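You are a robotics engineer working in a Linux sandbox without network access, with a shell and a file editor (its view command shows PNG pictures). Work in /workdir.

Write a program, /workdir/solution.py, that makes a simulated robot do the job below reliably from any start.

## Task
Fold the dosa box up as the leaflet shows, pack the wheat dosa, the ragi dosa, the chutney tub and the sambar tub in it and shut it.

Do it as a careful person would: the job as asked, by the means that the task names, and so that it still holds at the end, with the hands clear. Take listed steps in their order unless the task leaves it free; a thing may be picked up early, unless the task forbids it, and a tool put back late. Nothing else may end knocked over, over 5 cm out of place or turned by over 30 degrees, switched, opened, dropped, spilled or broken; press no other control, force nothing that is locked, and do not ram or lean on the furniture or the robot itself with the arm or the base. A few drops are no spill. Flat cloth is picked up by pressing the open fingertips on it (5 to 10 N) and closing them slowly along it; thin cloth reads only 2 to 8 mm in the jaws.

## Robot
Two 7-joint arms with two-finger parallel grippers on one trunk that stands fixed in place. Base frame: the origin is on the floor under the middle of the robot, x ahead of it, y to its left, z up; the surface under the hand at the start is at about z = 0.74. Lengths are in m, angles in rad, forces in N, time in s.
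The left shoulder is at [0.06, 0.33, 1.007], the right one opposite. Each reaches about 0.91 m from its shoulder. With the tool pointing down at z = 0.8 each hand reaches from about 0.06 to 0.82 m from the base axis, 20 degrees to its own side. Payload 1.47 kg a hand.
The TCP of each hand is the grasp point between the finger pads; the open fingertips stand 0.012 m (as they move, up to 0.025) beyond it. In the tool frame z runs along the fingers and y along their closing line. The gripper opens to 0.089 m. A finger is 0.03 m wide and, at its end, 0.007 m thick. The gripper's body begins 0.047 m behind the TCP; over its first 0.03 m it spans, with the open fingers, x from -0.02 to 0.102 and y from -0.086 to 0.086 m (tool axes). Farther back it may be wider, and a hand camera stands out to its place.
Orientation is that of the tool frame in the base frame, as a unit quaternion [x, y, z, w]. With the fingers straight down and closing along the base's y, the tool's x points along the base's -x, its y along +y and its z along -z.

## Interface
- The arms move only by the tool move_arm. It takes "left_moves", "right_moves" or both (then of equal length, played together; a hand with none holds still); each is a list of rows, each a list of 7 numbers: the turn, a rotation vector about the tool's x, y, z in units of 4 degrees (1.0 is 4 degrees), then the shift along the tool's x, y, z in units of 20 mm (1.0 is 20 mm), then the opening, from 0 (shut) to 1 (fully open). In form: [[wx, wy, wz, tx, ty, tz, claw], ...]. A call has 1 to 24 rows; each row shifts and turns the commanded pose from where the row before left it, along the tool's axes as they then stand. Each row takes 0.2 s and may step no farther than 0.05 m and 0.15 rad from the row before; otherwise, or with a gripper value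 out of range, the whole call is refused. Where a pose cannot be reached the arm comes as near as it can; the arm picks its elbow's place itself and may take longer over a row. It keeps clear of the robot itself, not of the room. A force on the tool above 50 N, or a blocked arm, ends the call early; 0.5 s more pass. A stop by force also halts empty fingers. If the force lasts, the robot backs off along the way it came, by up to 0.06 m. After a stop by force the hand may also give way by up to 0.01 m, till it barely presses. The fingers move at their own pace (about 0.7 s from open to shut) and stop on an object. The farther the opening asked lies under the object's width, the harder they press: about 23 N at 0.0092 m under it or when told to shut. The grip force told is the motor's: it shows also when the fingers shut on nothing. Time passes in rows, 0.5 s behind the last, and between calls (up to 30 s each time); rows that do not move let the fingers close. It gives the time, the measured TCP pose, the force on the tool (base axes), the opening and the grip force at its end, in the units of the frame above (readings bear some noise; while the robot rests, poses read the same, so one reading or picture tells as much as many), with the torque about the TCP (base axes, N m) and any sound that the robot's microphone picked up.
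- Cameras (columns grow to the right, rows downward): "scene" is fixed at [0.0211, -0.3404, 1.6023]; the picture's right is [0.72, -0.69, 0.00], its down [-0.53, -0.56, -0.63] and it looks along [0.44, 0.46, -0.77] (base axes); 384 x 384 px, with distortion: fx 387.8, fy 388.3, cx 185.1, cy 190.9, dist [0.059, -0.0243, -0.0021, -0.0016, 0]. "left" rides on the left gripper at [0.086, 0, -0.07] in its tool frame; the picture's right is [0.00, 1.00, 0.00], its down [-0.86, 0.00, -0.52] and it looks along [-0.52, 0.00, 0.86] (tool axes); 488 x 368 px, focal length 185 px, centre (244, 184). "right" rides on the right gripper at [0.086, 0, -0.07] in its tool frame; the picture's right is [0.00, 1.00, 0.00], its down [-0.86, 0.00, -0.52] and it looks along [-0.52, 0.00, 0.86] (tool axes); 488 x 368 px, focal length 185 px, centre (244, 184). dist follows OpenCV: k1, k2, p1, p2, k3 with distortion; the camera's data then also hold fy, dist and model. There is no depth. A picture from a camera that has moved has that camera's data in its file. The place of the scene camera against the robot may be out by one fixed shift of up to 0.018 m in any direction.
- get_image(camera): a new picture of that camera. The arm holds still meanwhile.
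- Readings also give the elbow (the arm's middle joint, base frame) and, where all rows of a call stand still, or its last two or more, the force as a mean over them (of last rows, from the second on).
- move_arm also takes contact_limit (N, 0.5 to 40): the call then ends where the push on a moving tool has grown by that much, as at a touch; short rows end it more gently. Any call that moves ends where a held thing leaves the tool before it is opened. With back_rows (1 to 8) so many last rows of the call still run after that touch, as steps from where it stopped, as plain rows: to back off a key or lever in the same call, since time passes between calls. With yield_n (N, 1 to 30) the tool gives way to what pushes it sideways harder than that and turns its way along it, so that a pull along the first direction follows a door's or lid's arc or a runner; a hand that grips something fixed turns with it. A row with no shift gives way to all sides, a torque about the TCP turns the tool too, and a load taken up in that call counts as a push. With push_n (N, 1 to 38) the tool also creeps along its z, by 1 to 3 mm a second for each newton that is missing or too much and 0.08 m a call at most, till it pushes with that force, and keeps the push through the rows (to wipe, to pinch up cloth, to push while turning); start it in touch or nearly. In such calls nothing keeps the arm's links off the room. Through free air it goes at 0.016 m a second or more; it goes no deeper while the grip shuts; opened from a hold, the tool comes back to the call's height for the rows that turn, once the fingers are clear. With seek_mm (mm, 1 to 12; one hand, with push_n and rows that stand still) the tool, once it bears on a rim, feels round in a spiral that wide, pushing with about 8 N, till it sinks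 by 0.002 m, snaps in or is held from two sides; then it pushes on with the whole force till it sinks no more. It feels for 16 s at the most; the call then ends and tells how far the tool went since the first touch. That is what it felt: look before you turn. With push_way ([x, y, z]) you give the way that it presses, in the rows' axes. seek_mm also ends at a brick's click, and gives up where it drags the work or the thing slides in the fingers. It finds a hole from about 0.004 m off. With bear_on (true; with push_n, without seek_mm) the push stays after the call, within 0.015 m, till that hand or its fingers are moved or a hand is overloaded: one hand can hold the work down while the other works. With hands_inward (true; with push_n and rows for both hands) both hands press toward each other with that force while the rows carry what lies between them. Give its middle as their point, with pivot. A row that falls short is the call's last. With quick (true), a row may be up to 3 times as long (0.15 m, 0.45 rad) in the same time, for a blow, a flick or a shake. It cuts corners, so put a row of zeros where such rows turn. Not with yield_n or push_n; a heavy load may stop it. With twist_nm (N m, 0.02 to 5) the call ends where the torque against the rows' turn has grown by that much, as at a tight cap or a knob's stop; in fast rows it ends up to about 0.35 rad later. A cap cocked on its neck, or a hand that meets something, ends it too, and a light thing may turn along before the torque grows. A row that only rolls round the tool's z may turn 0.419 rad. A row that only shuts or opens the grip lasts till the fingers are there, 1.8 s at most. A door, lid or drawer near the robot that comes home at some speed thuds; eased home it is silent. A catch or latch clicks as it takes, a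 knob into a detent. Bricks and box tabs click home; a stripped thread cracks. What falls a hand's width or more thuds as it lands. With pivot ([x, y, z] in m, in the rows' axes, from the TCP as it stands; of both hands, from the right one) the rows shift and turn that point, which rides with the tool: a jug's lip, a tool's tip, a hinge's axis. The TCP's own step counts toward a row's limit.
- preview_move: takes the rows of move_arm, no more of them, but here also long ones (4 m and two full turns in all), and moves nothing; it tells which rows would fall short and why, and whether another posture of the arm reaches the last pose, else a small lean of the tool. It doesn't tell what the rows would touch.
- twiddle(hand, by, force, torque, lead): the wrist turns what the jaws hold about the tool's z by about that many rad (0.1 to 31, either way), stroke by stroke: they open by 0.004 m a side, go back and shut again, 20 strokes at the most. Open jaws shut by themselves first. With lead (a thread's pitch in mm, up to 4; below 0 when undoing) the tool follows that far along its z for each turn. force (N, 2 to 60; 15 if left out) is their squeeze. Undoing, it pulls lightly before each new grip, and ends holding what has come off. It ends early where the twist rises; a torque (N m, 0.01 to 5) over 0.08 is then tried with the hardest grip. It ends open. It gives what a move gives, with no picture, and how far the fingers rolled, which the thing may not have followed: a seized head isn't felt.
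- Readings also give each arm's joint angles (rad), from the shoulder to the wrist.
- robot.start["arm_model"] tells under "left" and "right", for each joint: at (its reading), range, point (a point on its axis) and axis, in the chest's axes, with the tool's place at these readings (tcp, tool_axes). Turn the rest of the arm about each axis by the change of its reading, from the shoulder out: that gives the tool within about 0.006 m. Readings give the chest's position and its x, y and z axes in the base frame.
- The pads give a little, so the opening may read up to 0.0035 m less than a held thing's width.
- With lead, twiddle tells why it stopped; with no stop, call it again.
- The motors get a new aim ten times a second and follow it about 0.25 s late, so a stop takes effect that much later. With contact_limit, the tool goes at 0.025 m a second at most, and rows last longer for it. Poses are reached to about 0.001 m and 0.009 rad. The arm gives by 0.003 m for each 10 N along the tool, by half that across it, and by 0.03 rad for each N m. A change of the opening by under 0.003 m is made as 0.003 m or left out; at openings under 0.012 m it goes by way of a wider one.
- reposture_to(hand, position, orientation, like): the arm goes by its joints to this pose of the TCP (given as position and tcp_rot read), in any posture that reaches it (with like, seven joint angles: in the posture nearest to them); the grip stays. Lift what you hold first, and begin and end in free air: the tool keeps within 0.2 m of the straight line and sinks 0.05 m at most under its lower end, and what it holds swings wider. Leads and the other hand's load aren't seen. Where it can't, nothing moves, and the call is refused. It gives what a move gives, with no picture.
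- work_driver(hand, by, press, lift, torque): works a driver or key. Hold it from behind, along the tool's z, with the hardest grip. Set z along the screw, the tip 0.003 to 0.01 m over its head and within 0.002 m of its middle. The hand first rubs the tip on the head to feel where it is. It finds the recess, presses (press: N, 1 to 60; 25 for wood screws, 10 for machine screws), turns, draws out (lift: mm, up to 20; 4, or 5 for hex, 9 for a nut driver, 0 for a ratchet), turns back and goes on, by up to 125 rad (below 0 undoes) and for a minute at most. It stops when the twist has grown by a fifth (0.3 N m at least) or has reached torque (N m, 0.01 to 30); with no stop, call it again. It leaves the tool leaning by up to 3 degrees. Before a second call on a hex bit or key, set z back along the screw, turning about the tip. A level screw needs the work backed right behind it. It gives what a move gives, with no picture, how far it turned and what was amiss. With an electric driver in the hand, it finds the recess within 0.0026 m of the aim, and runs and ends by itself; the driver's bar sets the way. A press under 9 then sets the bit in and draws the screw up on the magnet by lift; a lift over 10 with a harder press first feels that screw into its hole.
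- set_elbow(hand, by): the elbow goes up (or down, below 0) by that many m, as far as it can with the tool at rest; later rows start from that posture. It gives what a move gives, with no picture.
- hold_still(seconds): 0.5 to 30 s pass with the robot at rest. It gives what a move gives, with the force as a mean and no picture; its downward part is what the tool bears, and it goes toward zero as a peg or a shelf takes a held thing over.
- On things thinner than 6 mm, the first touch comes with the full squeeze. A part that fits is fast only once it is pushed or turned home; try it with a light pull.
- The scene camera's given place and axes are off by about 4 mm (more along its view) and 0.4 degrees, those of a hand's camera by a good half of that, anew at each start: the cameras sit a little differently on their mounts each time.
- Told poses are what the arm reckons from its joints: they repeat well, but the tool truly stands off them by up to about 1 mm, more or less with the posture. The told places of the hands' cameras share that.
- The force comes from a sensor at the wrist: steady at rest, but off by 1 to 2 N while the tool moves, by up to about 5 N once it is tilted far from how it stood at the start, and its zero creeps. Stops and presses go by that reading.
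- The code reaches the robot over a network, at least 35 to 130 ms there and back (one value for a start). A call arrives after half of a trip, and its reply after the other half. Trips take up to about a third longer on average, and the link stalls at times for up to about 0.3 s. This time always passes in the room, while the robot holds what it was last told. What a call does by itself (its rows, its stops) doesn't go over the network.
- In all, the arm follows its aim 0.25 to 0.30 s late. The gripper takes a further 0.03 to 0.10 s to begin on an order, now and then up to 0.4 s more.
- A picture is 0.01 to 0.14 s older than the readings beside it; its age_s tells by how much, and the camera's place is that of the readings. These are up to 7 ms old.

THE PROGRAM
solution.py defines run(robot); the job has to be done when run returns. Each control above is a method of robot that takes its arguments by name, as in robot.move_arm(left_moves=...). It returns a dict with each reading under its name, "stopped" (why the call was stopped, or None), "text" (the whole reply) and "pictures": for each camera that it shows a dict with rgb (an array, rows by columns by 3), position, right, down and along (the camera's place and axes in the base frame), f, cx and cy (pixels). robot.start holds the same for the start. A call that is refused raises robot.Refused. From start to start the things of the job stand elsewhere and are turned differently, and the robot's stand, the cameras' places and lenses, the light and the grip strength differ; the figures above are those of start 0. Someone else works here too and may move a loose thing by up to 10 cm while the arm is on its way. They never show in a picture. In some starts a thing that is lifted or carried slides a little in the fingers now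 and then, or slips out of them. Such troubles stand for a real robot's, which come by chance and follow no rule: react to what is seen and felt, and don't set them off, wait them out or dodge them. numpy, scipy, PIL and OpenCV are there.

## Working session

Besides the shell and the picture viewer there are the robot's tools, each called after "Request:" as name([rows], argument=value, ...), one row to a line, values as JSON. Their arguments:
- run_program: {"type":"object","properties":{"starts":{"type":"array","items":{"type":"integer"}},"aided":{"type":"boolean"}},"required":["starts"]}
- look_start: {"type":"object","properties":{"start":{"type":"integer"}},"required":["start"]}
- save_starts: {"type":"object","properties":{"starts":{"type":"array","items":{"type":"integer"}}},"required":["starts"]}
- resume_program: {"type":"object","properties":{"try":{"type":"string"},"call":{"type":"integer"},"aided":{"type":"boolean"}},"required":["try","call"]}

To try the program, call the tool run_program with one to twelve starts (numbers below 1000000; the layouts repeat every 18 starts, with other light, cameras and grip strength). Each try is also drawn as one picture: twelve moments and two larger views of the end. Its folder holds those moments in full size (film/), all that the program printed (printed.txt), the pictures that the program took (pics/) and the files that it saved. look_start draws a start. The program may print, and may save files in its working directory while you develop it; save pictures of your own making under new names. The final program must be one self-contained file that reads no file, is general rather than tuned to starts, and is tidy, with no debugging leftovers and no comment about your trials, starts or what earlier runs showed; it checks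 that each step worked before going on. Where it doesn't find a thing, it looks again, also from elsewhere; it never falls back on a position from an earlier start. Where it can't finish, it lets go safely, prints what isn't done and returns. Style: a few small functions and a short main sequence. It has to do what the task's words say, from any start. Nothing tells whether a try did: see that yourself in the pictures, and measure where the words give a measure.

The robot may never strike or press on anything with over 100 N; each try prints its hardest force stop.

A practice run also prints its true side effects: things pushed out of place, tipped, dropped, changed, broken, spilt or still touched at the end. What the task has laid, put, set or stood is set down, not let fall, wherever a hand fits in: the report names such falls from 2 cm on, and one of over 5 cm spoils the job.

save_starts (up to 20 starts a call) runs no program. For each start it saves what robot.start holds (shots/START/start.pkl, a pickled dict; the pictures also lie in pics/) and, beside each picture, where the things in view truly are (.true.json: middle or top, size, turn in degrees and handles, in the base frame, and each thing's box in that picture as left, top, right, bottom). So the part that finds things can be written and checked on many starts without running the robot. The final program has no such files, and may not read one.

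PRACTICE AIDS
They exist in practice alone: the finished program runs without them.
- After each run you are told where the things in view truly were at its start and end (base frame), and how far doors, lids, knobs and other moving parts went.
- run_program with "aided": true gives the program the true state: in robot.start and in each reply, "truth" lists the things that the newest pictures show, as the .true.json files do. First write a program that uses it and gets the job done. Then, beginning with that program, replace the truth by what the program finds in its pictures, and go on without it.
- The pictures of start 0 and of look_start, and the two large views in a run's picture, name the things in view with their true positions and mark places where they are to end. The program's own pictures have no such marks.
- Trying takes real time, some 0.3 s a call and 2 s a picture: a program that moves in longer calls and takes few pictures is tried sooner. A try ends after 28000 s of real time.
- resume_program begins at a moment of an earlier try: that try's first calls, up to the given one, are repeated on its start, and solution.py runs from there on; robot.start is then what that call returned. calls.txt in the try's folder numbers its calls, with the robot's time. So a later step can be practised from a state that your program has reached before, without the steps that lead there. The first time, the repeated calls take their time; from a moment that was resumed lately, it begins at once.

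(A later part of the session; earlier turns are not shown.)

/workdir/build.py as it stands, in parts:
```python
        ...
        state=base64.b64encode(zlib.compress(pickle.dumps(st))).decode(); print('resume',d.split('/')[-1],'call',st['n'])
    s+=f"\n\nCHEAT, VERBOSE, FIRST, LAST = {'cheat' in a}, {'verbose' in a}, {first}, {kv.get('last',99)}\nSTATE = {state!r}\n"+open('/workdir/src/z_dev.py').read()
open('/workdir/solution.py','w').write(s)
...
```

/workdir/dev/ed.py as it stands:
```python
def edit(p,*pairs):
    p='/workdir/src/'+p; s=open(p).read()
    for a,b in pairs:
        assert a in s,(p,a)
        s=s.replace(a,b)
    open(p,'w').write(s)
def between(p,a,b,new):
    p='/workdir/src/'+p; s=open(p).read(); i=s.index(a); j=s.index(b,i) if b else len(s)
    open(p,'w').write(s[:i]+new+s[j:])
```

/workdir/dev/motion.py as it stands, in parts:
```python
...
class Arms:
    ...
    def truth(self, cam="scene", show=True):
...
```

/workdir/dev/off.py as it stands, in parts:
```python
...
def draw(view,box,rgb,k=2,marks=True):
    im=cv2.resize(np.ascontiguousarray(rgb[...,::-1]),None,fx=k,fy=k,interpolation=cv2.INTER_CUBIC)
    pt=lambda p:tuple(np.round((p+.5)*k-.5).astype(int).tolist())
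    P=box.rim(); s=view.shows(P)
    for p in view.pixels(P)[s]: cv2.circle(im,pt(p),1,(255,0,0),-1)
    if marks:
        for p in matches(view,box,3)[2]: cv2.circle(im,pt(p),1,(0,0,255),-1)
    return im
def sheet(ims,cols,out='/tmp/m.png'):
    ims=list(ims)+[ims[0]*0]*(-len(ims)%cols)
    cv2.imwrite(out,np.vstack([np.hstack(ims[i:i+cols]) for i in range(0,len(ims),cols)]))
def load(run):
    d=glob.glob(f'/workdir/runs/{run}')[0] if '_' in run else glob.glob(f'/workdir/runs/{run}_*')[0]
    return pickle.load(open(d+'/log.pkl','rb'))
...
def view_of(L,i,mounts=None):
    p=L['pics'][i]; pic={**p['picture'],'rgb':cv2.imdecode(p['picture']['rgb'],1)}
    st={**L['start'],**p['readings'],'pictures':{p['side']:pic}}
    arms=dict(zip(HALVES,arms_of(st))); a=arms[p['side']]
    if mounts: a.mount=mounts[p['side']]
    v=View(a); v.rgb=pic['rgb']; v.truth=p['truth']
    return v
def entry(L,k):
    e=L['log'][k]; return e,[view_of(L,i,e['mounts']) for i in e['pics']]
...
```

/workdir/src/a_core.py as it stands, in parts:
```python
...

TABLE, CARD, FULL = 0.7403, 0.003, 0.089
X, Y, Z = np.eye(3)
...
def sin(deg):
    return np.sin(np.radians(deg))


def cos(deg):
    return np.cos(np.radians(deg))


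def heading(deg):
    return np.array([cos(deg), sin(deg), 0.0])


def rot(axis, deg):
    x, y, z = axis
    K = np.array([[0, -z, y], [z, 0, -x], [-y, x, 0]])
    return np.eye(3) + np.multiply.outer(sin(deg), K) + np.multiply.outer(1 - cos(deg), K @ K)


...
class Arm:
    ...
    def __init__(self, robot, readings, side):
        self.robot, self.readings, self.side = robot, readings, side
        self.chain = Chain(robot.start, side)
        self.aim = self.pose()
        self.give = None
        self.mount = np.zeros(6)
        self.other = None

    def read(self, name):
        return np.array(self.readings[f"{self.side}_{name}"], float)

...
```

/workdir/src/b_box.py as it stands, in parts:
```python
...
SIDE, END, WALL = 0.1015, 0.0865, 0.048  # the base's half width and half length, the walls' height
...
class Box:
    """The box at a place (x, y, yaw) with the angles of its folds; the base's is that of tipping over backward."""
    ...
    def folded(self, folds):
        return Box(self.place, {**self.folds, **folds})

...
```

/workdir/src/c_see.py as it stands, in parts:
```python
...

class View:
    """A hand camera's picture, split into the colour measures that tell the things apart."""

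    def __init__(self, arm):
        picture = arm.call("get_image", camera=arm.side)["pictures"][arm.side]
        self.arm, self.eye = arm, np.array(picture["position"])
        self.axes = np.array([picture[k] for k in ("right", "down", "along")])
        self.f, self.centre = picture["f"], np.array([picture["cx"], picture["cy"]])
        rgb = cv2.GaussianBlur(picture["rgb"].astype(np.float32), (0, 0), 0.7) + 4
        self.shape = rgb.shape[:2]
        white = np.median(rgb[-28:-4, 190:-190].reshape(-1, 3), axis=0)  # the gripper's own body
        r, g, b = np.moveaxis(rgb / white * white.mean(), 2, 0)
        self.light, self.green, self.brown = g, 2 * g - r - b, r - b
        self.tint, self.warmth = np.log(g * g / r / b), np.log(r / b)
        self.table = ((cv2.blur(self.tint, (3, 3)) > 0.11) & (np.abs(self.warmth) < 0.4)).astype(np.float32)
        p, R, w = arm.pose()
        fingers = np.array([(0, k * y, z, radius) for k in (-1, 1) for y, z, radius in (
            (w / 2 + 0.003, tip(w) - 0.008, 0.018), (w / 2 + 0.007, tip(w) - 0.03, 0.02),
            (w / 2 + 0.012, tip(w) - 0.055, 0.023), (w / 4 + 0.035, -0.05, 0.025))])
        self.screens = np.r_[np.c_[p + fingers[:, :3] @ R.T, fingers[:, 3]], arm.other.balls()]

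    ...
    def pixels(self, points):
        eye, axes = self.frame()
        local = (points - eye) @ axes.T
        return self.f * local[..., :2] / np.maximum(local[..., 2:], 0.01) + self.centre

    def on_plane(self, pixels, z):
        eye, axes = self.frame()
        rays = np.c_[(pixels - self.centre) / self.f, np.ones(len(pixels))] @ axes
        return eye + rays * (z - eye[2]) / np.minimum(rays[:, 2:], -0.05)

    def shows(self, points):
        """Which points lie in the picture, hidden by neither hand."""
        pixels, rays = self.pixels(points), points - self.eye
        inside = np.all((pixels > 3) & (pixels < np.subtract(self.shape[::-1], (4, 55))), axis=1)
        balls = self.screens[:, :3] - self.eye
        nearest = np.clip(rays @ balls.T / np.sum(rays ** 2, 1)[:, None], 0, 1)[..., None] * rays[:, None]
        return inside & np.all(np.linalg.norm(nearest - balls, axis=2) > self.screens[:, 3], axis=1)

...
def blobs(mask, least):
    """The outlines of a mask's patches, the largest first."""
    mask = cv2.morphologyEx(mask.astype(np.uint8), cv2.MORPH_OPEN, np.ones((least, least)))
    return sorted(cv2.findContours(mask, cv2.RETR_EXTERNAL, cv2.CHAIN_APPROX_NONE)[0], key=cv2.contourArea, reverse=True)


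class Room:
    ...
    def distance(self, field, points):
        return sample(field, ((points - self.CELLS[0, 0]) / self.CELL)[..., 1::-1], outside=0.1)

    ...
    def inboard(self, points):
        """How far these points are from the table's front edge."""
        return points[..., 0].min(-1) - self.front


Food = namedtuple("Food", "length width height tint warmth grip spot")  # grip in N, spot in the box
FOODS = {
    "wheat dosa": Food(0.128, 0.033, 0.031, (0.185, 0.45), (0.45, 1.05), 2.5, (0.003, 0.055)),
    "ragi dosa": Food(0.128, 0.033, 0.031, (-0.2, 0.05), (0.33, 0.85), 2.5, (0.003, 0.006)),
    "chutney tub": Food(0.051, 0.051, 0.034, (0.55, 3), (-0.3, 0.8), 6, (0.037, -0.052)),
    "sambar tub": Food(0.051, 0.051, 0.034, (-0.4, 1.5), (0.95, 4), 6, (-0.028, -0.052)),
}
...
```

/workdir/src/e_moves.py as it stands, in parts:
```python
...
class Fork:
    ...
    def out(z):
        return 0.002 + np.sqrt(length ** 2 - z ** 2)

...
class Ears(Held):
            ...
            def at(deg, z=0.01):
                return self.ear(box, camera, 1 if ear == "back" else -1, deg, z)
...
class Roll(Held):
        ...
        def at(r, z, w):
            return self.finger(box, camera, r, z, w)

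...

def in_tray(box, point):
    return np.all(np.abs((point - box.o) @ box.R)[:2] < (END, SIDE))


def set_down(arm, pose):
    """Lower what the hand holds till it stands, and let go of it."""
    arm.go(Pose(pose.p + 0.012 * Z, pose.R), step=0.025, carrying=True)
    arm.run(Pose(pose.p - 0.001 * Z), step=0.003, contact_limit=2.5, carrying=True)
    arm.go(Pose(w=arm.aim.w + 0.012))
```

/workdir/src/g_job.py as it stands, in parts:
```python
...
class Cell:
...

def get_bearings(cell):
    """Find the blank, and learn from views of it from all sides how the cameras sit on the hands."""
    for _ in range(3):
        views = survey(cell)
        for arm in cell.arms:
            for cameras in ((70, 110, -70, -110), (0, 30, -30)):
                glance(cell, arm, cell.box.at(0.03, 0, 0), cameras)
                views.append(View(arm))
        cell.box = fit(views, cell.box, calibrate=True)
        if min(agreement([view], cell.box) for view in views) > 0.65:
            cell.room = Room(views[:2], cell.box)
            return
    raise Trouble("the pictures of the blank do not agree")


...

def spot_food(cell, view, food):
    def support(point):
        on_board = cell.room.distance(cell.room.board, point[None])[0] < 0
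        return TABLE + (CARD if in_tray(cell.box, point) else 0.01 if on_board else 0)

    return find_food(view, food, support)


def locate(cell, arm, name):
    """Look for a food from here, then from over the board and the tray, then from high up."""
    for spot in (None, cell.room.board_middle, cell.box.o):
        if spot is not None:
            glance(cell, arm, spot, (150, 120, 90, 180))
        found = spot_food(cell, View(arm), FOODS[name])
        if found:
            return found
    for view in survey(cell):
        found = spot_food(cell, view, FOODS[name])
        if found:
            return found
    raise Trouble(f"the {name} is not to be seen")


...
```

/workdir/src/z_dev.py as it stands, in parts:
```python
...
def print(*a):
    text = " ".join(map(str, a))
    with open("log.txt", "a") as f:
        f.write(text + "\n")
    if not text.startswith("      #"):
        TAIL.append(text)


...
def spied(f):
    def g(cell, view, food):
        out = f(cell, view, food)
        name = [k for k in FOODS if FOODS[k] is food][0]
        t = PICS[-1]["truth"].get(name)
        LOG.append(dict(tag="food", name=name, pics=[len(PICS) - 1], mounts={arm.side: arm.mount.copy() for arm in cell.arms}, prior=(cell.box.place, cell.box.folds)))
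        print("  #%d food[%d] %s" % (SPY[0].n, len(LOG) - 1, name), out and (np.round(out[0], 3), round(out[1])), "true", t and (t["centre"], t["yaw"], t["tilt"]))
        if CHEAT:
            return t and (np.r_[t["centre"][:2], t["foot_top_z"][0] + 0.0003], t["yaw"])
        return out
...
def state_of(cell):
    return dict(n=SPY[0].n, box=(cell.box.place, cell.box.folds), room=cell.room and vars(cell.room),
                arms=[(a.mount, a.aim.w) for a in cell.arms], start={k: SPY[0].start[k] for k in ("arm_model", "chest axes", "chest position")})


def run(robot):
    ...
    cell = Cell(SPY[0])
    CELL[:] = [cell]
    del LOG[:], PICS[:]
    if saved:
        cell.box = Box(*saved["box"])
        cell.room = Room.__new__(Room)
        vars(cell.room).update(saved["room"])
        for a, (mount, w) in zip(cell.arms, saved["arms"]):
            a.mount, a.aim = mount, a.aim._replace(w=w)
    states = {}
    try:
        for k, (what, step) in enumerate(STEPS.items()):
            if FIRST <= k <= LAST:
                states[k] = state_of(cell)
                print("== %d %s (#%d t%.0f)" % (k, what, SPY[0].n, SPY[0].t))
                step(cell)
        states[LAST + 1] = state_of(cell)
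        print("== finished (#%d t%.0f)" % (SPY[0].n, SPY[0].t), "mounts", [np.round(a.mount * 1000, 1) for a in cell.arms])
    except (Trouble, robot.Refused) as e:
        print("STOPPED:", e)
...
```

```bash
cd /workdir && for s in 0 2 4; do echo start $s; awk '/> Roll/{f=1} /== 4/{f=0} f' runs/048_start$s/log.txt | cut -c1-200 | head -30; done; cat runs/048_start7/printed.txt | head -40; sed -n 158,168p runs/048_start7/calls.txt | cut -c1-400
```

```text
start 0
 > Roll : left -90 aid ((0.035, -0.035), 315)  (#156)
      #157 r [ 40.1 -38.9  32.7] [0.7 0.5 0.5] w 0.0 g 18.2
      #158 r [ 39.3 -41.4  29.7] [-1.6  0.1 31.9] w 0.0 g 16.8
      #159 r [ 39.3 -41.4  29.7] [-0.9 -0.9 33.7] w 0.0 g 17.3
      #160 r [ 39.2 -41.6  29.7] [ 0.4  0.8 32.9] w 0.0 g 17.3
  #161 t325 track[21] (0.499 0.194 -30.1) err [-0.2  0.3 -0.1] fw 46/45 ls 88/87 lfe 87/87 lbe 86/85 rs 87/86 rfe 84/84 rbe 87/85
      #162 l [-179.6   -0.4   86.1] [-0.4 -0.5  0.2] w 0.0 g 19.2
      #163 l [-56.8   0.4  80.2] [0.6 0.4 5.1] w 0.0 g 18.1
      #164 l [-72.3   0.6  37.9] [-2.7 -0.7  6.4] w 30.7 g 3.2
      #165 l [-71.    0.4  31. ] [ 2.8 -0.3  0.1] w 35.7 g 3.8
      #166 l [-82.7  -0.8  35. ] [ 4.4 -1.4 -9.3] w 12.1 g 8.0
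      #167 l [-82.1  -0.1  31.7] [-0.7 -0.   0.2] w 14.3 g 0.0
      #168 l [-85.6  -0.7  34.8] [  9.5  -2.4 -11.9] w 9.6 g 22.8
      #169 l [-86.1  -1.1  32.4] [-0.7 -0.2  0.3] w 40.3 g 0.0
      #170 l [-82.9  -0.2  79.9] [-0.6 -0.2  0. ] w 0.0 g 17.2
   #171 heard: click, click
      #171 l [-82.    0.1  74.3] [-9.4 -3.5 24.7] w 0.0 g 16.7
      #172 l [-82.7   0.5 147.6] [-0.4 -0.3  0.2] w 0.0 g 17.4
      #173 r [ 39.9 -46.4  62.4] [0.2 0.  0.2] w 0.0 g 18.0
      #174 r [ 40.3 -46.5 159.7] [ 0.2 -0.1  0.2] w 0.0 g 18.0
  #176 t355 track[22] (0.494 0.192 -29.2) err [-1.7  0.4 -0.2] fw 90/89 wt 90/89 iw 90/90 ls 90/89 lfe 90/90 lbe 85/85 rs 90/90 rfe 90/90 rbe 85/85
start 2
 > Roll : left -90 aid ((0.035, -0.035), 315)  (#174)
      #175 r [ 39.6 -39.7  31.6] [-0.4 -0.2 -0.4] w 0.0 g 23.0
      #176 r [ 39.6 -41.2  29.5] [-3.2  0.4 31.7] w 0.0 g 21.6
      #177 r [ 39.5 -41.2  29.4] [-1.3 -1.4 33.4] w 0.0 g 21.9
      #178 r [ 39.4 -41.4  29.4] [-0.2  1.9 32. ] w 0.0 g 22.2
      #179 r [ 39.4 -41.3  29.4] [ 0.5 -0.5 34.1] w 0.0 g 22.1
  #180 t351 track[24] (0.487 0.189 -36.6) err [-0.4 -0.   0.4] fw 47/45 ls 87/86 lfe 86/86 lbe 86/84 rs 88/86 rfe 86/86 rbe 87/86
      #181 l [-178.     0.4   86.7] [ 0.7 -0.4  0.3] w 0.0 g 22.2
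      #182 l [-55.9   0.2  80.7] [ 1.6 -0.1  4.8] w 0.0 g 22.9
   #183 stopped in row 20 (left hand): the held thing left the tool; the commanded pose is now the measured one
      #183 l [-74.1   0.7  52.4] [-1.1 -1.5 -0.3] w 28.7 g 6.2
      #184 l [-73.9   0.8  38.3] [-5.4 -0.1  9.4] w 28.4 g 5.7
      #185 l [-73.    0.7  32.7] [-0.4 -0.4  2.9] w 31.3 g 3.4
      #186 l [-84.2  -0.2  35.6] [ 0.3 -2.5 -9.3] w 9.3 g 20.0
      #187 l [-84.3  -0.2  35.7] [ 0.7 -0.2  0.2] w 40.3 g 0.0
      #188 l [-82.8  -0.3  79.4] [ 0.7 -0.2  0.1] w 0.0 g 20.6
   #189 heard: click, click
      #189 l [-80.9   0.3  74.1] [-7.4 -3.9 24.7] w 0.0 g 21.8
      #190 l [-82.2   0.3 147.4] [ 0.7 -0.1  0.3] w 0.0 g 20.0
      #191 r [ 40.5 -45.7  61.6] [-0.3 -0.1 -0.5] w 0.0 g 22.9
      #192 r [ 40.6 -45.8 160. ] [-0.3 -0.2 -0.4] w 0.0 g 22.2
  #194 t378 track[25] (0.483 0.187 -36.2) err [-1.   0.5 -0.2] fw 90/89 wt 90/89 iw 90/90 ls 90/89 lfe 90/90 lbe 84/84 rs 90/89 rfe 90/90 rbe 86/86
start 4
 > Roll : left -90 aid ((0.035, -0.035), 315)  (#155)
      #156 r [ 40.6 -38.6  32.7] [ 0.3 -0.5  0.7] w 0.0 g 22.7
      #157 r [ 40.1 -41.1  29.4] [-1.5  0.2 31.5] w 0.0 g 21.9
      #158 r [ 40.  -41.   29.4] [-1.1 -0.6 33.1] w 0.0 g 22.0
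      #159 r [ 39.9 -41.2  29.4] [ 1.3  1.2 31.6] w 0.0 g 21.8
  #160 t342 track[21] (0.514 0.193 -27.9) err [-0.3  0.   0.1] fw 46/45 ls 88/86 lfe 88/87 lbe 85/85 rs 85/84 rfe 82/82 rbe 84/84
      #161 l [-178.1    0.5   86.7] [ 0.1 -0.3 -0.5] w 0.0 g 21.5
      #162 l [-54.5   0.8  81.6] [ 1.2 -1.   4.7] w 0.0 g 21.1
      #163 l [-71.8   1.8  39.2] [-5.9 -0.6 10. ] w 30.8 g 6.0
      #164 l [-71.    0.9  32.4] [-1.6 -0.4  2.3] w 33.1 g 5.4
      #165 l [-82.6   0.7  36. ] [-0.  -1.3 -4.2] w 10.8 g 0.0
      #166 l [-81.3   0.6  39.2] [ 0.  -0.1 -0.1] w 39.6 g 0.0
      #167 l [-81.8   0.1  80.4] [-0.  -0.1 -0.6] w 0.0 g 22.8
   #168 heard: click, click
      #168 l [-80.8   0.8  74.6] [-9.5 -2.3 25.1] w 0.0 g 21.8
      #169 l [-81.8   0.8 148.7] [ 0.1 -0.  -0.1] w 0.0 g 22.9
      #170 r [ 39.6 -45.9  60.6] [-0.2 -1.   0.4] w 0.0 g 22.3
      #171 r [ 39.3 -45.6 160.1] [ 0.1 -0.3  0.3] w 0.0 g 23.1
  #173 t369 track[22] (0.511 0.190 -28.0) err [-1.1 -0.1  0. ] fw 90/89 wt 90/90 iw 90/90 ls 90/89 lfe 90/90 lbe 84/85 rs 90/90 rfe 90/90 rbe 83/84
Trying again: the left hand was held up: stopped in row 1 (right hand): the force on the t
STOPPED: the card does not stay as it is folded
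158 328.4 s get_image
159 329.5 s move_arm
160 334.7 s move_arm
161 340.1 s move_arm
162 341.1 s move_arm
163 343.4 s move_arm
164 344.1 s move_arm
165 345.5 s move_arm
166 347.4 s move_arm
167 348.4 s move_arm
168 350.6 s reposture_to
```

```bash
cd /workdir && cat > /tmp/a.py <<'E'
exec(open('dev/off.py').read())
L=load('048_start0')
ims=[]
for k in (42,43,44):
    e,(v,)=entry(L,k)
    f=FOODS['wheat dosa']
    tint, warmth = cv2.blur(v.tint, (3, 3)), cv2.blur(v.warmth, (3, 3))
    mask = (f.tint[0] < tint) & (tint < f.tint[1]) & (f.warmth[0] < warmth) & (warmth < f.warmth[1])
    ims+= [np.ascontiguousarray(v.rgb[...,::-1])]
    ims+= [np.dstack([mask*255]*3).astype(np.uint8)]
sheet([ims[i] for i in (0,2,4,1,3,5)],3)
E
python /tmp/a.py
```

```text
(no output)
```

View /tmp/m.png

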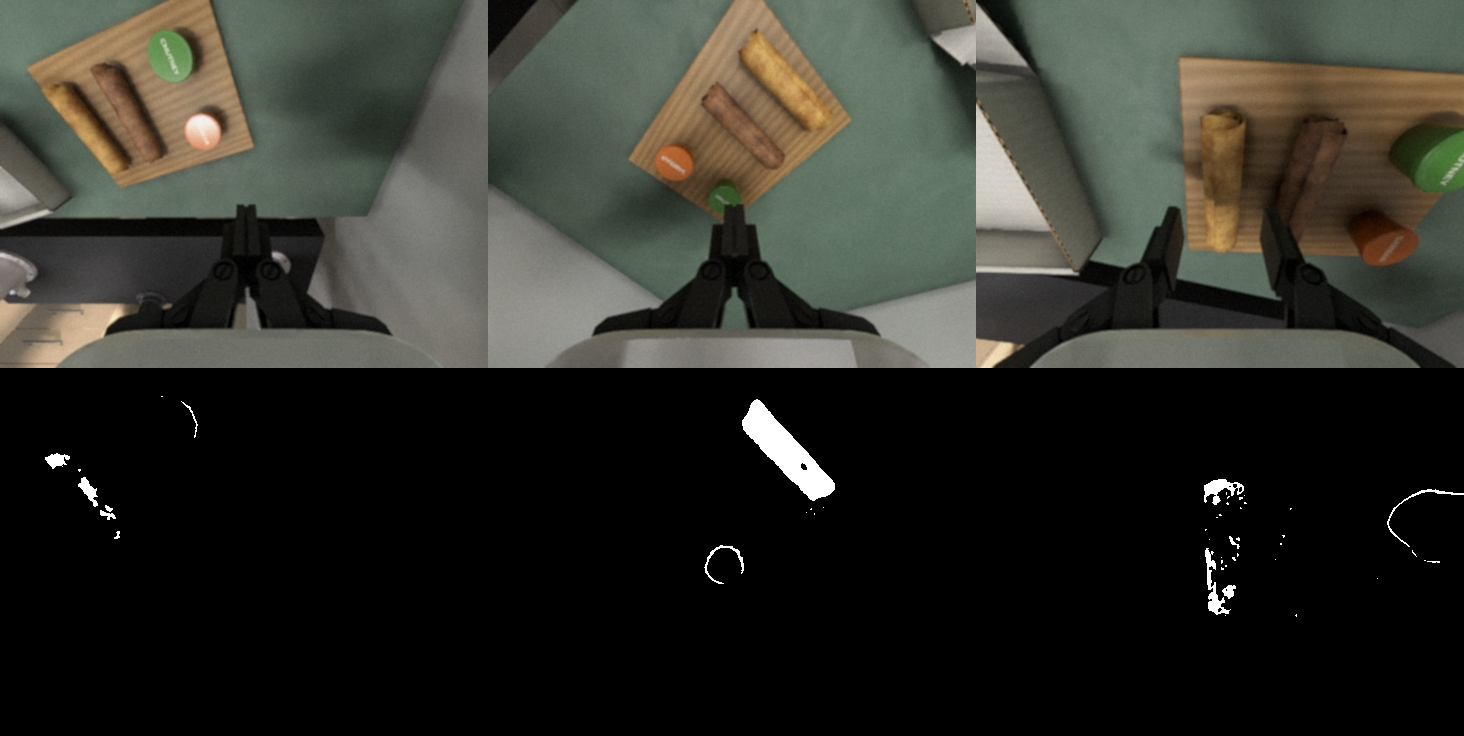

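```bash
cd /workdir && cat > /tmp/a.py <<'E'
exec(open('dev/off.py').read())
def tw(c): r,g,b=np.moveaxis(c+4.,-1,0); return np.stack([np.log(g*g/r/b),np.log(r/b)],-1)
for run in ['048_start0','048_start2','048_start3','048_start4','048_start5','048_start7','047_start6']:
    L=load(run); D={}
    for k,e in enumerate(L['log']):
        if e['tag']=='bearings': continue
        for i in e['pics']:
            v=view_of(L,i,e['mounts']); rgb=cv2.GaussianBlur(v.rgb.astype(np.float32),(0,0),1.2); s=v.arm.side
            def add(n,P):
                P=np.atleast_2d(P); P=P[v.shows(P)]
                if len(P):
                    px=v.pixels(P).round().astype(int); D.setdefault((s,n),[]).append(np.median(tw(rgb[px[:,1],px[:,0]]),0))
            D.setdefault((s,'body'),[]).append(tw(np.median(rgb[-28:-4,190:-190].reshape(-1,3),0)))
            D.setdefault((s,'table'),[]).append(np.median(tw(rgb[:300][v.table[:300]>0]),0))
            if 'post' in e and k<12:
                b=Box(*e['post']); add('card',np.array([b.at(u,w,CARD) for u in (0,.03,.2,.25) for w in (-.05,0,.05)]))
            for n,t in v.truth.items():
                if n in FOODS:
                    c=np.array(t['centre']); c[2]=t['foot_top_z'][1]-.002; h=heading(t['yaw'])
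                    add(n[:5],np.array([c+h*x for x in np.linspace(-.04,.04,9)]) if 'dosa' in n else np.array([c+heading(a)*.017 for a in range(0,360,30)]))
    for s in ('left','right'):
        ref=np.median(D[s,'card'],0)
        print(run[4:],s[0],' '.join('%s %.2f±%.2f,%.2f±%.2f'%(n,*np.c_[np.median(D[s,n],0)-(ref if n!='card' else 0),np.std(D[s,n],0)].ravel()) for n in ('card','body','table','wheat','ragi ','chutn','samba') if (s,n) in D).replace('0.','.'))
print(list(v.truth))
E
python /tmp/a.py
```

```text
start0 l card .08±.00,-.05±.00 body .02±.03,-.01±.01 table .25±.01,-.11±.01 wheat .21±.03,.69±.03 ragi  -.05±.01,.54±.01 chutn .99±.11,.17±.02 samba .26±.06,1.43±.08
start0 r card .03±.00,.07±.00 body .03±.04,-.01±.02 table .25±.01,-.09±.00 wheat .22±.01,.69±.03 ragi  -.05±.01,.54±.02 chutn 1.02±.12,.18±.04 samba -.02±.15,1.09±.29
start2 l card .02±.00,.08±.01 body .02±.06,-.04±.01 table .24±.01,-.08±.00 wheat .18±.01,.60±.05 ragi  -.06±.03,.45±.06 chutn .66±.13,.10±.04 samba -.06±.16,.93±.26
start2 r card .00±.00,.10±.01 body -.04±.03,-.04±.02 table .23±.01,-.07±.00 wheat .23±.01,.70±.02 ragi  -.03±.01,.55±.01 chutn .84±.08,.13±.04 samba .14±.17,1.32±.35
start3 l card .04±.00,.04±.00 body .04±.03,-.02±.01 table .25±.01,-.10±.00 wheat .14±.03,.52±.07 ragi  -.02±.01,.52±.02 chutn .80±.07,.13±.01 samba -.06±.11,.86±.21
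start3 r card .03±.00,-.01±.00 body .02±.01,.00±.02 table .25±.01,-.10±.00 wheat .19±.02,.68±.02 ragi  -.05±.01,.51±.02 chutn 1.12±.07,.19±.01 samba .01±.19,1.10±.30
start4 l card .04±.00,-.01±.00 body .03±.04,-.01±.02 table .25±.01,-.10±.00 wheat .20±.03,.70±.03 ragi  -.03±.02,.56±.03 chutn .67±.14,.10±.03 samba -.08±.15,.76±.29
start4 r card .05±.00,.00±.00 body .00±.02,.03±.02 table .25±.01,-.09±.00 wheat .26±.01,.75±.02 ragi  -.03±.01,.59±.01 chutn .93±.13,.17±.06 samba .06±.13,1.18±.17
start5 l card .03±.00,.09±.01 body .05±.03,.00±.02 table .25±.01,-.09±.01 wheat .17±.02,.69±.05 ragi  -.03±.01,.52±.03 chutn .64±.15,.06±.04 samba -.05±.11,.86±.22
start5 r card .01±.01,.11±.02 body -.01±.01,.07±.02 table .24±.01,-.07±.01 wheat .25±.01,.79±.05 ragi  -.03±.01,.57±.01 chutn 1.10±.03,.21±.00 samba .34±.03,1.52±.05
start7 l card .07±.00,.00±.00 body .04±.03,-.00±.02 table .24±.01,-.08±.00 wheat .12±.04,.60±.04 ragi  -.08±.01,.44±.03 chutn .76±.11,.12±.03 samba .18±.12,1.31±.25
start7 r card .03±.00,.05±.01 body .01±.02,-.01±.02 table .24±.01,-.08±.00 wheat .15±.05,.66±.03 ragi  -.08±.02,.48±.07 chutn 1.06±.05,.22±.02 samba .36±.01,1.58±.02
start6 l card .03±.01,.04±.02 body .03±.04,.06±.03 table .26±.01,-.06±.03 wheat .18±.05,.71±.06 ragi  -.03±.02,.55±.05 chutn .97±.13,.11±.03 samba .19±.12,1.33±.22
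start6 r card .03±.00,.00±.02 body .02±.03,.03±.03 table .25±.01,-.08±.04 wheat .27±.02,.77±.03 ragi  -.04±.01,.52±.01 chutn 1.03±.07,.13±.04 samba .13±.21,1.23±.33
['dosa box', 'wheat dosa', 'inside', 'ragi dosa', 'chutney tub', 'sambar tub', 'left side', 'left back ear', 'left front ear', 'wall top', 'inner wall', 'front wall', 'left wing', 'back wall', 'right front ear', 'right back ear']
```

```bash
cd /workdir && cat > /tmp/e.py <<'E'
exec(open('dev/ed.py').read())
edit('c_see.py',("""        white = np.median(rgb[-28:-4, 190:-190].reshape(-1, 3), axis=0)  # the gripper's own body
        r, g, b = np.moveaxis(rgb / white * white.mean(), 2, 0)
""","""        if arm.white is None:
            r, g, b = np.moveaxis(rgb, 2, 0)
            arm.white = np.median(rgb[(g * g > 1.18 * r * b) & (r < 1.4 * b) & (g > 30)], axis=0) / TABLE_COLOUR
        r, g, b = np.moveaxis(rgb / arm.white * arm.white.mean(), 2, 0)
"""),("(cv2.blur(self.tint, (3, 3)) > 0.11)","(cv2.blur(self.tint, (3, 3)) > 0.125)"),
("class View:","TABLE_COLOUR = np.array([0.846, 1, 0.926])  # as against white card\n\n\nclass View:"))
edit('a_core.py',("        self.mount = np.zeros(6)\n","        self.mount, self.white = np.zeros(6), None\n"))
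edit('z_dev.py',("arms=[(a.mount, a.aim.w) for a in cell.arms]","arms=[(a.mount, a.aim.w) for a in cell.arms], white=[a.white for a in cell.arms]"),
("            a.mount, a.aim = mount, a.aim._replace(w=w)\n","            a.mount, a.aim = mount, a.aim._replace(w=w)\n        for a, white in zip(cell.arms, saved.get('white', ())):\n            a.white = white\n"))
s=open('dev/off.py').read()
s=s.replace("    v=View(a); v.rgb","    if 'white' not in L: L['white']={}\n    if p['side'] not in L['white']:\n        L['white'][p['side']]=None\n        L['white'][p['side']]=view_of(L,[q['side'] for q in L['pics']].index(p['side'])).arm.white\n    a.white=L['white'][p['side']]\n    v=View(a); v.rgb")
open('dev/off.py','w').write(s)
E
python /tmp/e.py; cat > /tmp/a.py <<'E'
exec(open('dev/off.py').read())
ims=[]
def crop(v):
    t=v.truth['wheat dosa']; c=v.pixels(np.array(t['centre'])); M=np.float32([[1,0,110-c[0]],[0,1,100-c[1]]])
    s=cv2.GaussianBlur(v.tint+0.5*v.warmth,(0,0),1.2)
    col=cv2.applyColorMap(np.clip((s-.1)/.6*255,0,255).astype(np.uint8),cv2.COLORMAP_TURBO)
    return np.vstack([cv2.warpAffine(np.ascontiguousarray(x),M,(220,200)) for x in (v.rgb[...,::-1],col)])
L=load('048_start0')
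for k in (42,43,44): ims.append(crop(entry(L,k)[1][0]))
for run in ['048_start2','048_start3','048_start4','048_start5','048_start7','047_start6']:
    L=load(run); c=[]
    for i,p in enumerate(L['pics']):
        t=p['truth'].get('wheat dosa')
        if t:
            pic=p['picture']; d=np.array(t['centre'])-pic['position']
            if d@pic['along']/np.linalg.norm(d)>.75: c.append((np.linalg.norm(d),i))
    c.sort()
    for _,i in (c[0],c[-1]): ims.append(crop(view_of(L,i)))
sheet(ims[:14],7)
E
python /tmp/a.py
```

```text
(no output)
```

View /tmp/m.png

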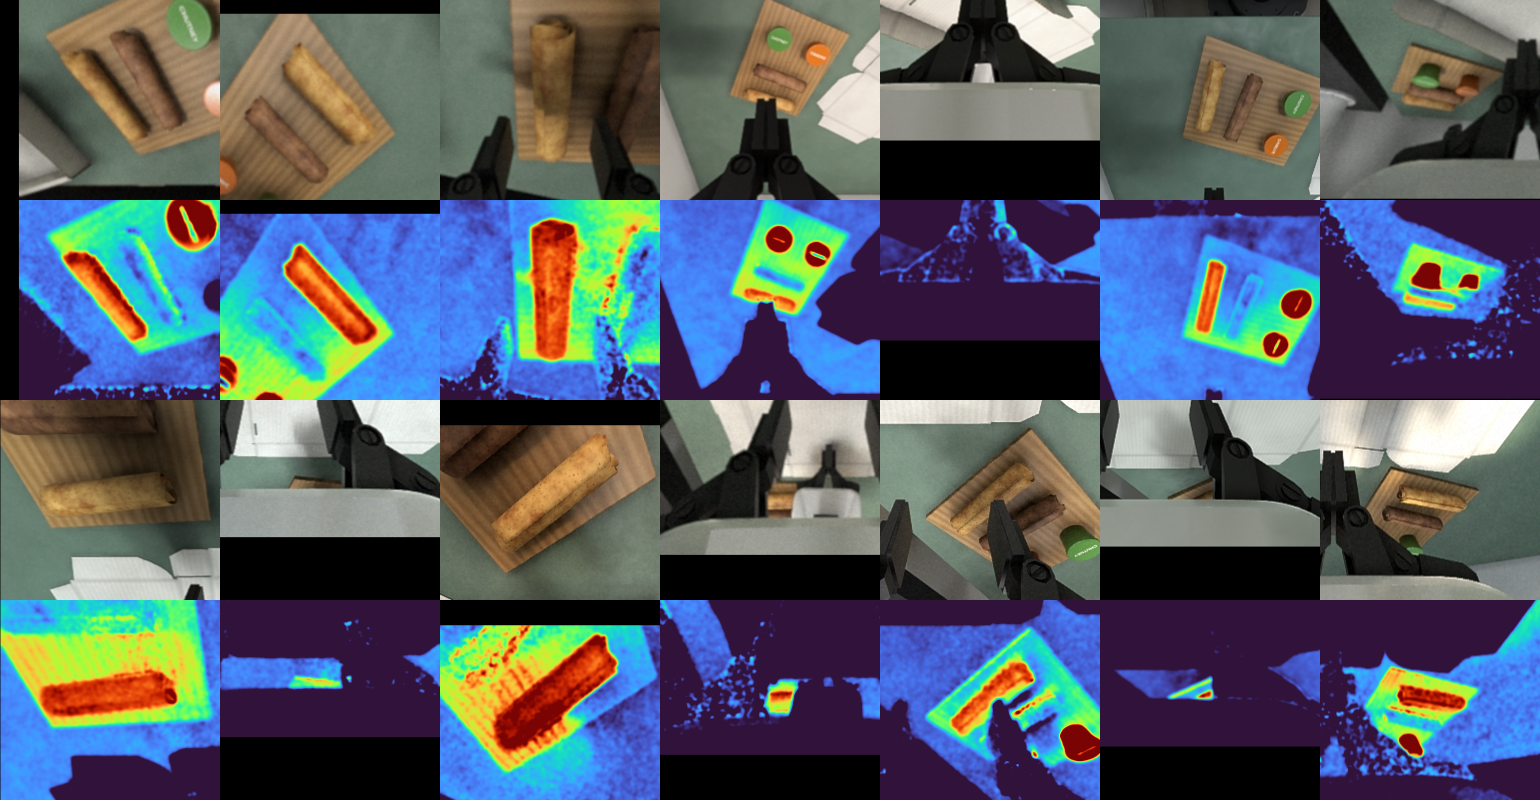

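```bash
cd /workdir && cat > /tmp/e.py <<'E'
exec(open('dev/ed.py').read())
between('c_see.py','Food = namedtuple',None,'''Food = namedtuple("Food", "length width height colour levels grip spot")  # colour weighs tint and warmth; grip in N
FOODS = {
    "wheat dosa": Food(0.128, 0.033, 0.031, (1, 0.5), (0.36, 0.62), 2.5, (0.003, 0.055)),
    "ragi dosa": Food(0.128, 0.033, 0.031, (-1, 0.15), (0.04, 0.12), 2.5, (0.003, 0.006)),
    "chutney tub": Food(0.051, 0.051, 0.034, (1, -0.4), (0.45, 0.8), 6, (0.037, -0.052)),
    "sambar tub": Food(0.051, 0.051, 0.034, (-0.6, 1), (0.62, 1.0), 6, (-0.028, -0.052)),
}


def food_outline(view, food, point, turn):
    """The pixels round a lying roll or a standing tub."""
    a = np.arange(0, 360, 20)
    if food.length > food.width:
        ends = [np.c_[a * 0 + k * food.length, food.width * cos(a), food.height * (1 + sin(a))] / 2 for k in (-1, 1)]
    else:
        ends = [np.c_[r * cos(a), r * sin(a), a * 0 + z] for r, z in ((0.42 * food.width, 0), (food.width / 2, food.height))]
    return cv2.convexHull(view.pixels(point + np.concatenate(ends) @ rot(Z, turn).T).astype(np.float32))


def explain(view, food, patch, support):
    """The food's place that would show as this patch, and how well the two overlap."""
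    def middle(outline, z):
        flat = view.on_plane(outline[:, 0], z + food.height / 2)[:, :2].astype(np.float32)
        xy, size, turn = cv2.minAreaRect(flat)
        return np.r_[xy, z], turn + 90 * (size[1] > size[0])

    seen, turn = middle(patch, support(middle(patch, TABLE)[0]))
    point = 2 * seen - middle(food_outline(view, food, seen, turn), seen[2])[0]
    outline = food_outline(view, food, point, turn)
    shared = cv2.intersectConvexConvex(outline, patch)[0]
    return shared / (cv2.contourArea(outline) + cv2.contourArea(patch) - shared), point, turn


def find_food(view, food, support):
    """The middle of a food's underside and the heading of its length, or None; support gives the height under a spot."""
    colour = cv2.blur((food.colour[0] * view.tint + food.colour[1] * view.warmth) * (view.light > 22), (5, 5))
    patches = [cv2.convexHull(patch).astype(np.float32) for level in np.linspace(*food.levels, 7)
               for patch in blobs(colour > level, 5)[:5]]
    overlap, *found = max([explain(view, food, patch, support) for patch in patches], key=lambda x: x[0], default=[0])
    return found if overlap > 0.68 else None
''')
E
python /tmp/e.py; cat > dev/food_test.py <<'E'
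exec(open('dev/off.py').read())
from multiprocessing import Pool
def one(run):
    L=load(run); out=[]
    T={}
    for k,e in enumerate(L['log']):
        if e['tag']=='bearings': continue
        for i in e['pics']:
            v=view_of(L,i,e['mounts']); T.update(v.truth)
            for n,f in FOODS.items():
                if n not in T: continue
                t=T[n]; c=np.r_[t['centre'][:2],t['foot_top_z'][0]]
                P=c+np.array([(x*f.length/2,y*f.width/2,f.height*.8) for x in (-1,0,1) for y in (-1,1)])@rot(Z,t['yaw']).T
                d=c-v.eye; vis=v.shows(P).all() and -d[2]/np.linalg.norm(d)>.75
                if e['tag']=='food' and e['name']!=n: continue
                r=find_food(v,f,lambda p:c[2])
                err=None if not r else np.r_[((r[0]-c)@rot(Z,t['yaw']))[:2]*1000,(r[1]-t['yaw']+90)%180-90 if 'dosa' in n else 0]
                out.append((run,k,i,n,vis,err))
    return out
R=sum(Pool(8).map(one,sys.argv[1:]),[])
for n in FOODS:
    a=[r for r in R if r[3]==n and r[4]]; E=np.array([r[5] for r in a if r[5] is not None]); ok=np.hypot(*E[:,:2].T)<12
    print(n,'visible',len(a),'found',len(E),'ok',ok.sum(),'mean',E[ok].mean(0).round(1),'sd',E[ok].std(0).round(1),'max',np.abs(E[ok]).max(0).round(1))
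    print('   missed',[(r[0][4:],r[2]) for r in a if r[5] is None][:12])
    print('   wrong',[(r[0][4:],r[2],r[4],r[5].round().tolist()) for r in R if r[3]==n and r[5] is not None and np.hypot(*r[5][:2])>12][:10])
E
nproc; time python dev/food_test.py 048_start0 048_start2 048_start3 048_start4 048_start5 048_start7 047_start6
```

```text
2
wheat dosa visible 54 found 54 ok 54 mean [-1.1  0.3 -0.4] sd [2.2 2.  1.4] max [4.9 5.1 3.4]
   missed []
   wrong [('start0', 46, np.False_, [-14.0, -3.0, 5.0]), ('start2', 0, np.False_, [3.0, 15.0, 1.0]), ('start2', 24, np.False_, [15.0, 2.0, 0.0]), ('start2', 51, np.False_, [20.0, 4.0, 1.0]), ('start2', 55, np.False_, [18.0, 6.0, -0.0]), ('start2', 59, np.False_, [20.0, 5.0, 2.0]), ('start2', 63, np.False_, [18.0, 5.0, 2.0]), ('start3', 12, np.False_, [-33.0, 189.0, 48.0]), ('start4', 0, np.False_, [12.0, 3.0, 1.0]), ('start4', 25, np.False_, [20.0, -1.0, -1.0])]
ragi dosa visible 20 found 20 ok 20 mean [1.4 0.  0.2] sd [3.6 1.7 0.7] max [6.4 5.4 1.3]
   missed []
   wrong [('start0', 14, np.False_, [749.0, -234.0, 4.0]), ('start0', 15, np.False_, [735.0, -238.0, 1.0]), ('start0', 17, np.False_, [757.0, -236.0, 1.0]), ('start0', 18, np.False_, [54.0, -654.0, 77.0]), ('start0', 19, np.False_, [49.0, -653.0, 79.0]), ('start0', 21, np.False_, [-278.0, -1035.0, 66.0]), ('start0', 24, np.False_, [859.0, -174.0, 11.0]), ('start0', 33, np.False_, [100.0, -639.0, -66.0]), ('start0', 37, np.False_, [-595.0, -1116.0, 62.0]), ('start0', 52, np.False_, [312.0, -467.0, -58.0])]
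chutney tub visible 26 found 26 ok 26 mean [ 0.1 -1.9  0. ] sd [2.2 2.5 0. ] max [4.5 6.6 0. ]
   missed []
   wrong [('start4', 24, np.False_, [-1.0, 12.0, 0.0]), ('start5', 0, np.False_, [-2.0, 12.0, 0.0])]
sambar tub visible 40 found 40 ok 40 mean [ 1.3 -0.7  0. ] sd [2.  2.2 0. ] max [4.3 6.1 0. ]
   missed []
   wrong [('start0', 16, np.False_, [-5.0, -13.0, 0.0]), ('start0', 44, np.False_, [-81.0, -174.0, 0.0]), ('start0', 47, np.False_, [-84.0, -177.0, 0.0]), ('start2', 22, np.False_, [-5.0, -13.0, 0.0]), ('start2', 23, np.False_, [-7.0, -12.0, 0.0]), ('start2', 26, np.False_, [-7.0, -11.0, 0.0]), ('start2', 27, np.False_, [-7.0, -11.0, 0.0]), ('start3', 28, np.False_, [-4.0, -13.0, 0.0]), ('start3', 32, np.False_, [-5.0, -14.0, 0.0]), ('start3', 36, np.False_, [-5.0, -13.0, 0.0])]
real	0m5.596s
user	0m10.005s
sys	0m0.691s
```

```bash
cd /workdir && cat > /tmp/e.py <<'E'
exec(open('dev/ed.py').read())
edit('c_see.py',("(0.62, 1.0)","(0.72, 1.05)"))
between('c_see.py','def explain(',None,'''def in_tray(box, point):
    return np.all(np.abs((point - box.o) @ box.R)[:2] < (END, SIDE))


def explain(view, food, patch, room, box):
    """How well a food would cover this patch of a picture, and where it would then lie."""
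    def middle(outline, z):
        flat = view.on_plane(outline[:, 0], z + food.height / 2)[:, :2].astype(np.float32)
        xy, size, turn = cv2.minAreaRect(flat)
        return np.r_[xy, z], turn + 90 * (size[1] > size[0])

    spot = middle(patch, TABLE)[0][None]
    if min(room.distance(room.tall, spot)[0], room.inboard(spot), 0.6 - np.linalg.norm(spot - box.o)) < 0:
        return 0, None, None
    under = CARD if in_tray(box, spot[0]) else BOARD if room.distance(room.board, spot)[0] < 0 else 0
    seen, turn = middle(patch, TABLE + under)
    point = 2 * seen - middle(food_outline(view, food, seen, turn), seen[2])[0]
    outline = food_outline(view, food, point, turn)
    shared = cv2.intersectConvexConvex(outline, patch)[0]
    return shared / (cv2.contourArea(outline) + cv2.contourArea(patch) - shared), point, turn


def find_food(view, food, room, box):
    """The middle of a food's underside and the heading of its length, or None."""
    colour = cv2.blur((food.colour[0] * view.tint + food.colour[1] * view.warmth) * (view.light > 22), (5, 5))
    found = [explain(view, food, cv2.convexHull(patch).astype(np.float32), room, box)
             for level in np.linspace(*food.levels, 7) for patch in blobs(colour > level, 5)[:6]]
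    overlap, *place = max(found, key=lambda trial: trial[0], default=[0])
    return place if overlap > 0.68 else None
''')
edit('a_core.py',("TABLE, CARD, FULL = 0.7403, 0.003, 0.089","TABLE, CARD, BOARD, FULL = 0.7403, 0.003, 0.01, 0.089"))
between('e_moves.py','def in_tray','def set_down','')
between('g_job.py','def spot_food','def locate','''def spot_food(cell, view, food):
    return find_food(view, food, cell.room, cell.box)


''')
E
python /tmp/e.py; for s in 2 3 4 5; do grep -v "^      #" runs/048_start$s/log.txt | grep -E "rfe -|rw (5|6)" | grep -E "rfe -[0-9]/8|rfe -0/8|rw (5|6)[0-9]/" | cut -c1-40 | head -5; done
cat > /tmp/a.py <<'E'
exec(open('dev/off.py').read())
ims=[]
for run in ['048_start2','048_start3','048_start4','048_start5']:
    L=load(run)
    for k,e in enumerate(L['log']):
        if e.get('unsure'):
            e,V=entry(L,k); T={}
            for v in V: T.update(v.truth)
            bad=[n for n in e['unsure'] if n in T and 'now' in T[n] and abs(T[n]['now']-e['post'][1][n])>8]
            if bad:
                print(run,k,bad,[v.arm.side for v in V])
                b=Box(*e['post']).folded({n:T[n]['now'] for n in bad})
                ims+=[draw(v,b,v.rgb,k=1) for v in V]; break
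sheet(ims,4)
E
python /tmp/a.py
```

```text
  #274 t526 track[36] (0.431 0.294 -63.1
  #278 t530 track[37] (0.430 0.295 -63.1
  #284 t539 track[38] (0.430 0.295 -63.0
  #293 t559 track[39] (0.430 0.294 -63.1
  #297 t564 track[40] (0.430 0.294 -63.1
  #128 t272 track[16] (0.508 0.204 -26.6
  #130 t275 track[17] (0.509 0.204 -26.4
  #134 t280 track[18] (0.509 0.204 -26.4
  #146 t301 track[19] (0.508 0.204 -26.6
  #148 t305 track[20] (0.508 0.205 -26.4
  #252 t522 track[33] (0.458 0.321 -60.9
  #256 t527 track[34] (0.456 0.322 -60.9
  #261 t534 track[35] (0.456 0.322 -61.0
  #270 t554 track[36] (0.457 0.321 -61.0
  #275 t560 track[37] (0.456 0.322 -60.9
  #128 t267 track[16] (0.527 0.163 -24.5
  #130 t270 track[17] (0.526 0.164 -24.4
  #134 t275 track[18] (0.526 0.163 -24.4
  #146 t296 track[19] (0.526 0.164 -24.4
  #148 t298 track[20] (0.525 0.164 -24.3
048_start2 16 ['right back ear'] ['left', 'right']
048_start3 16 ['right front ear'] ['left', 'right']
048_start4 33 ['right wing'] ['left', 'right']
048_start5 16 ['right front ear'] ['left', 'right']
```

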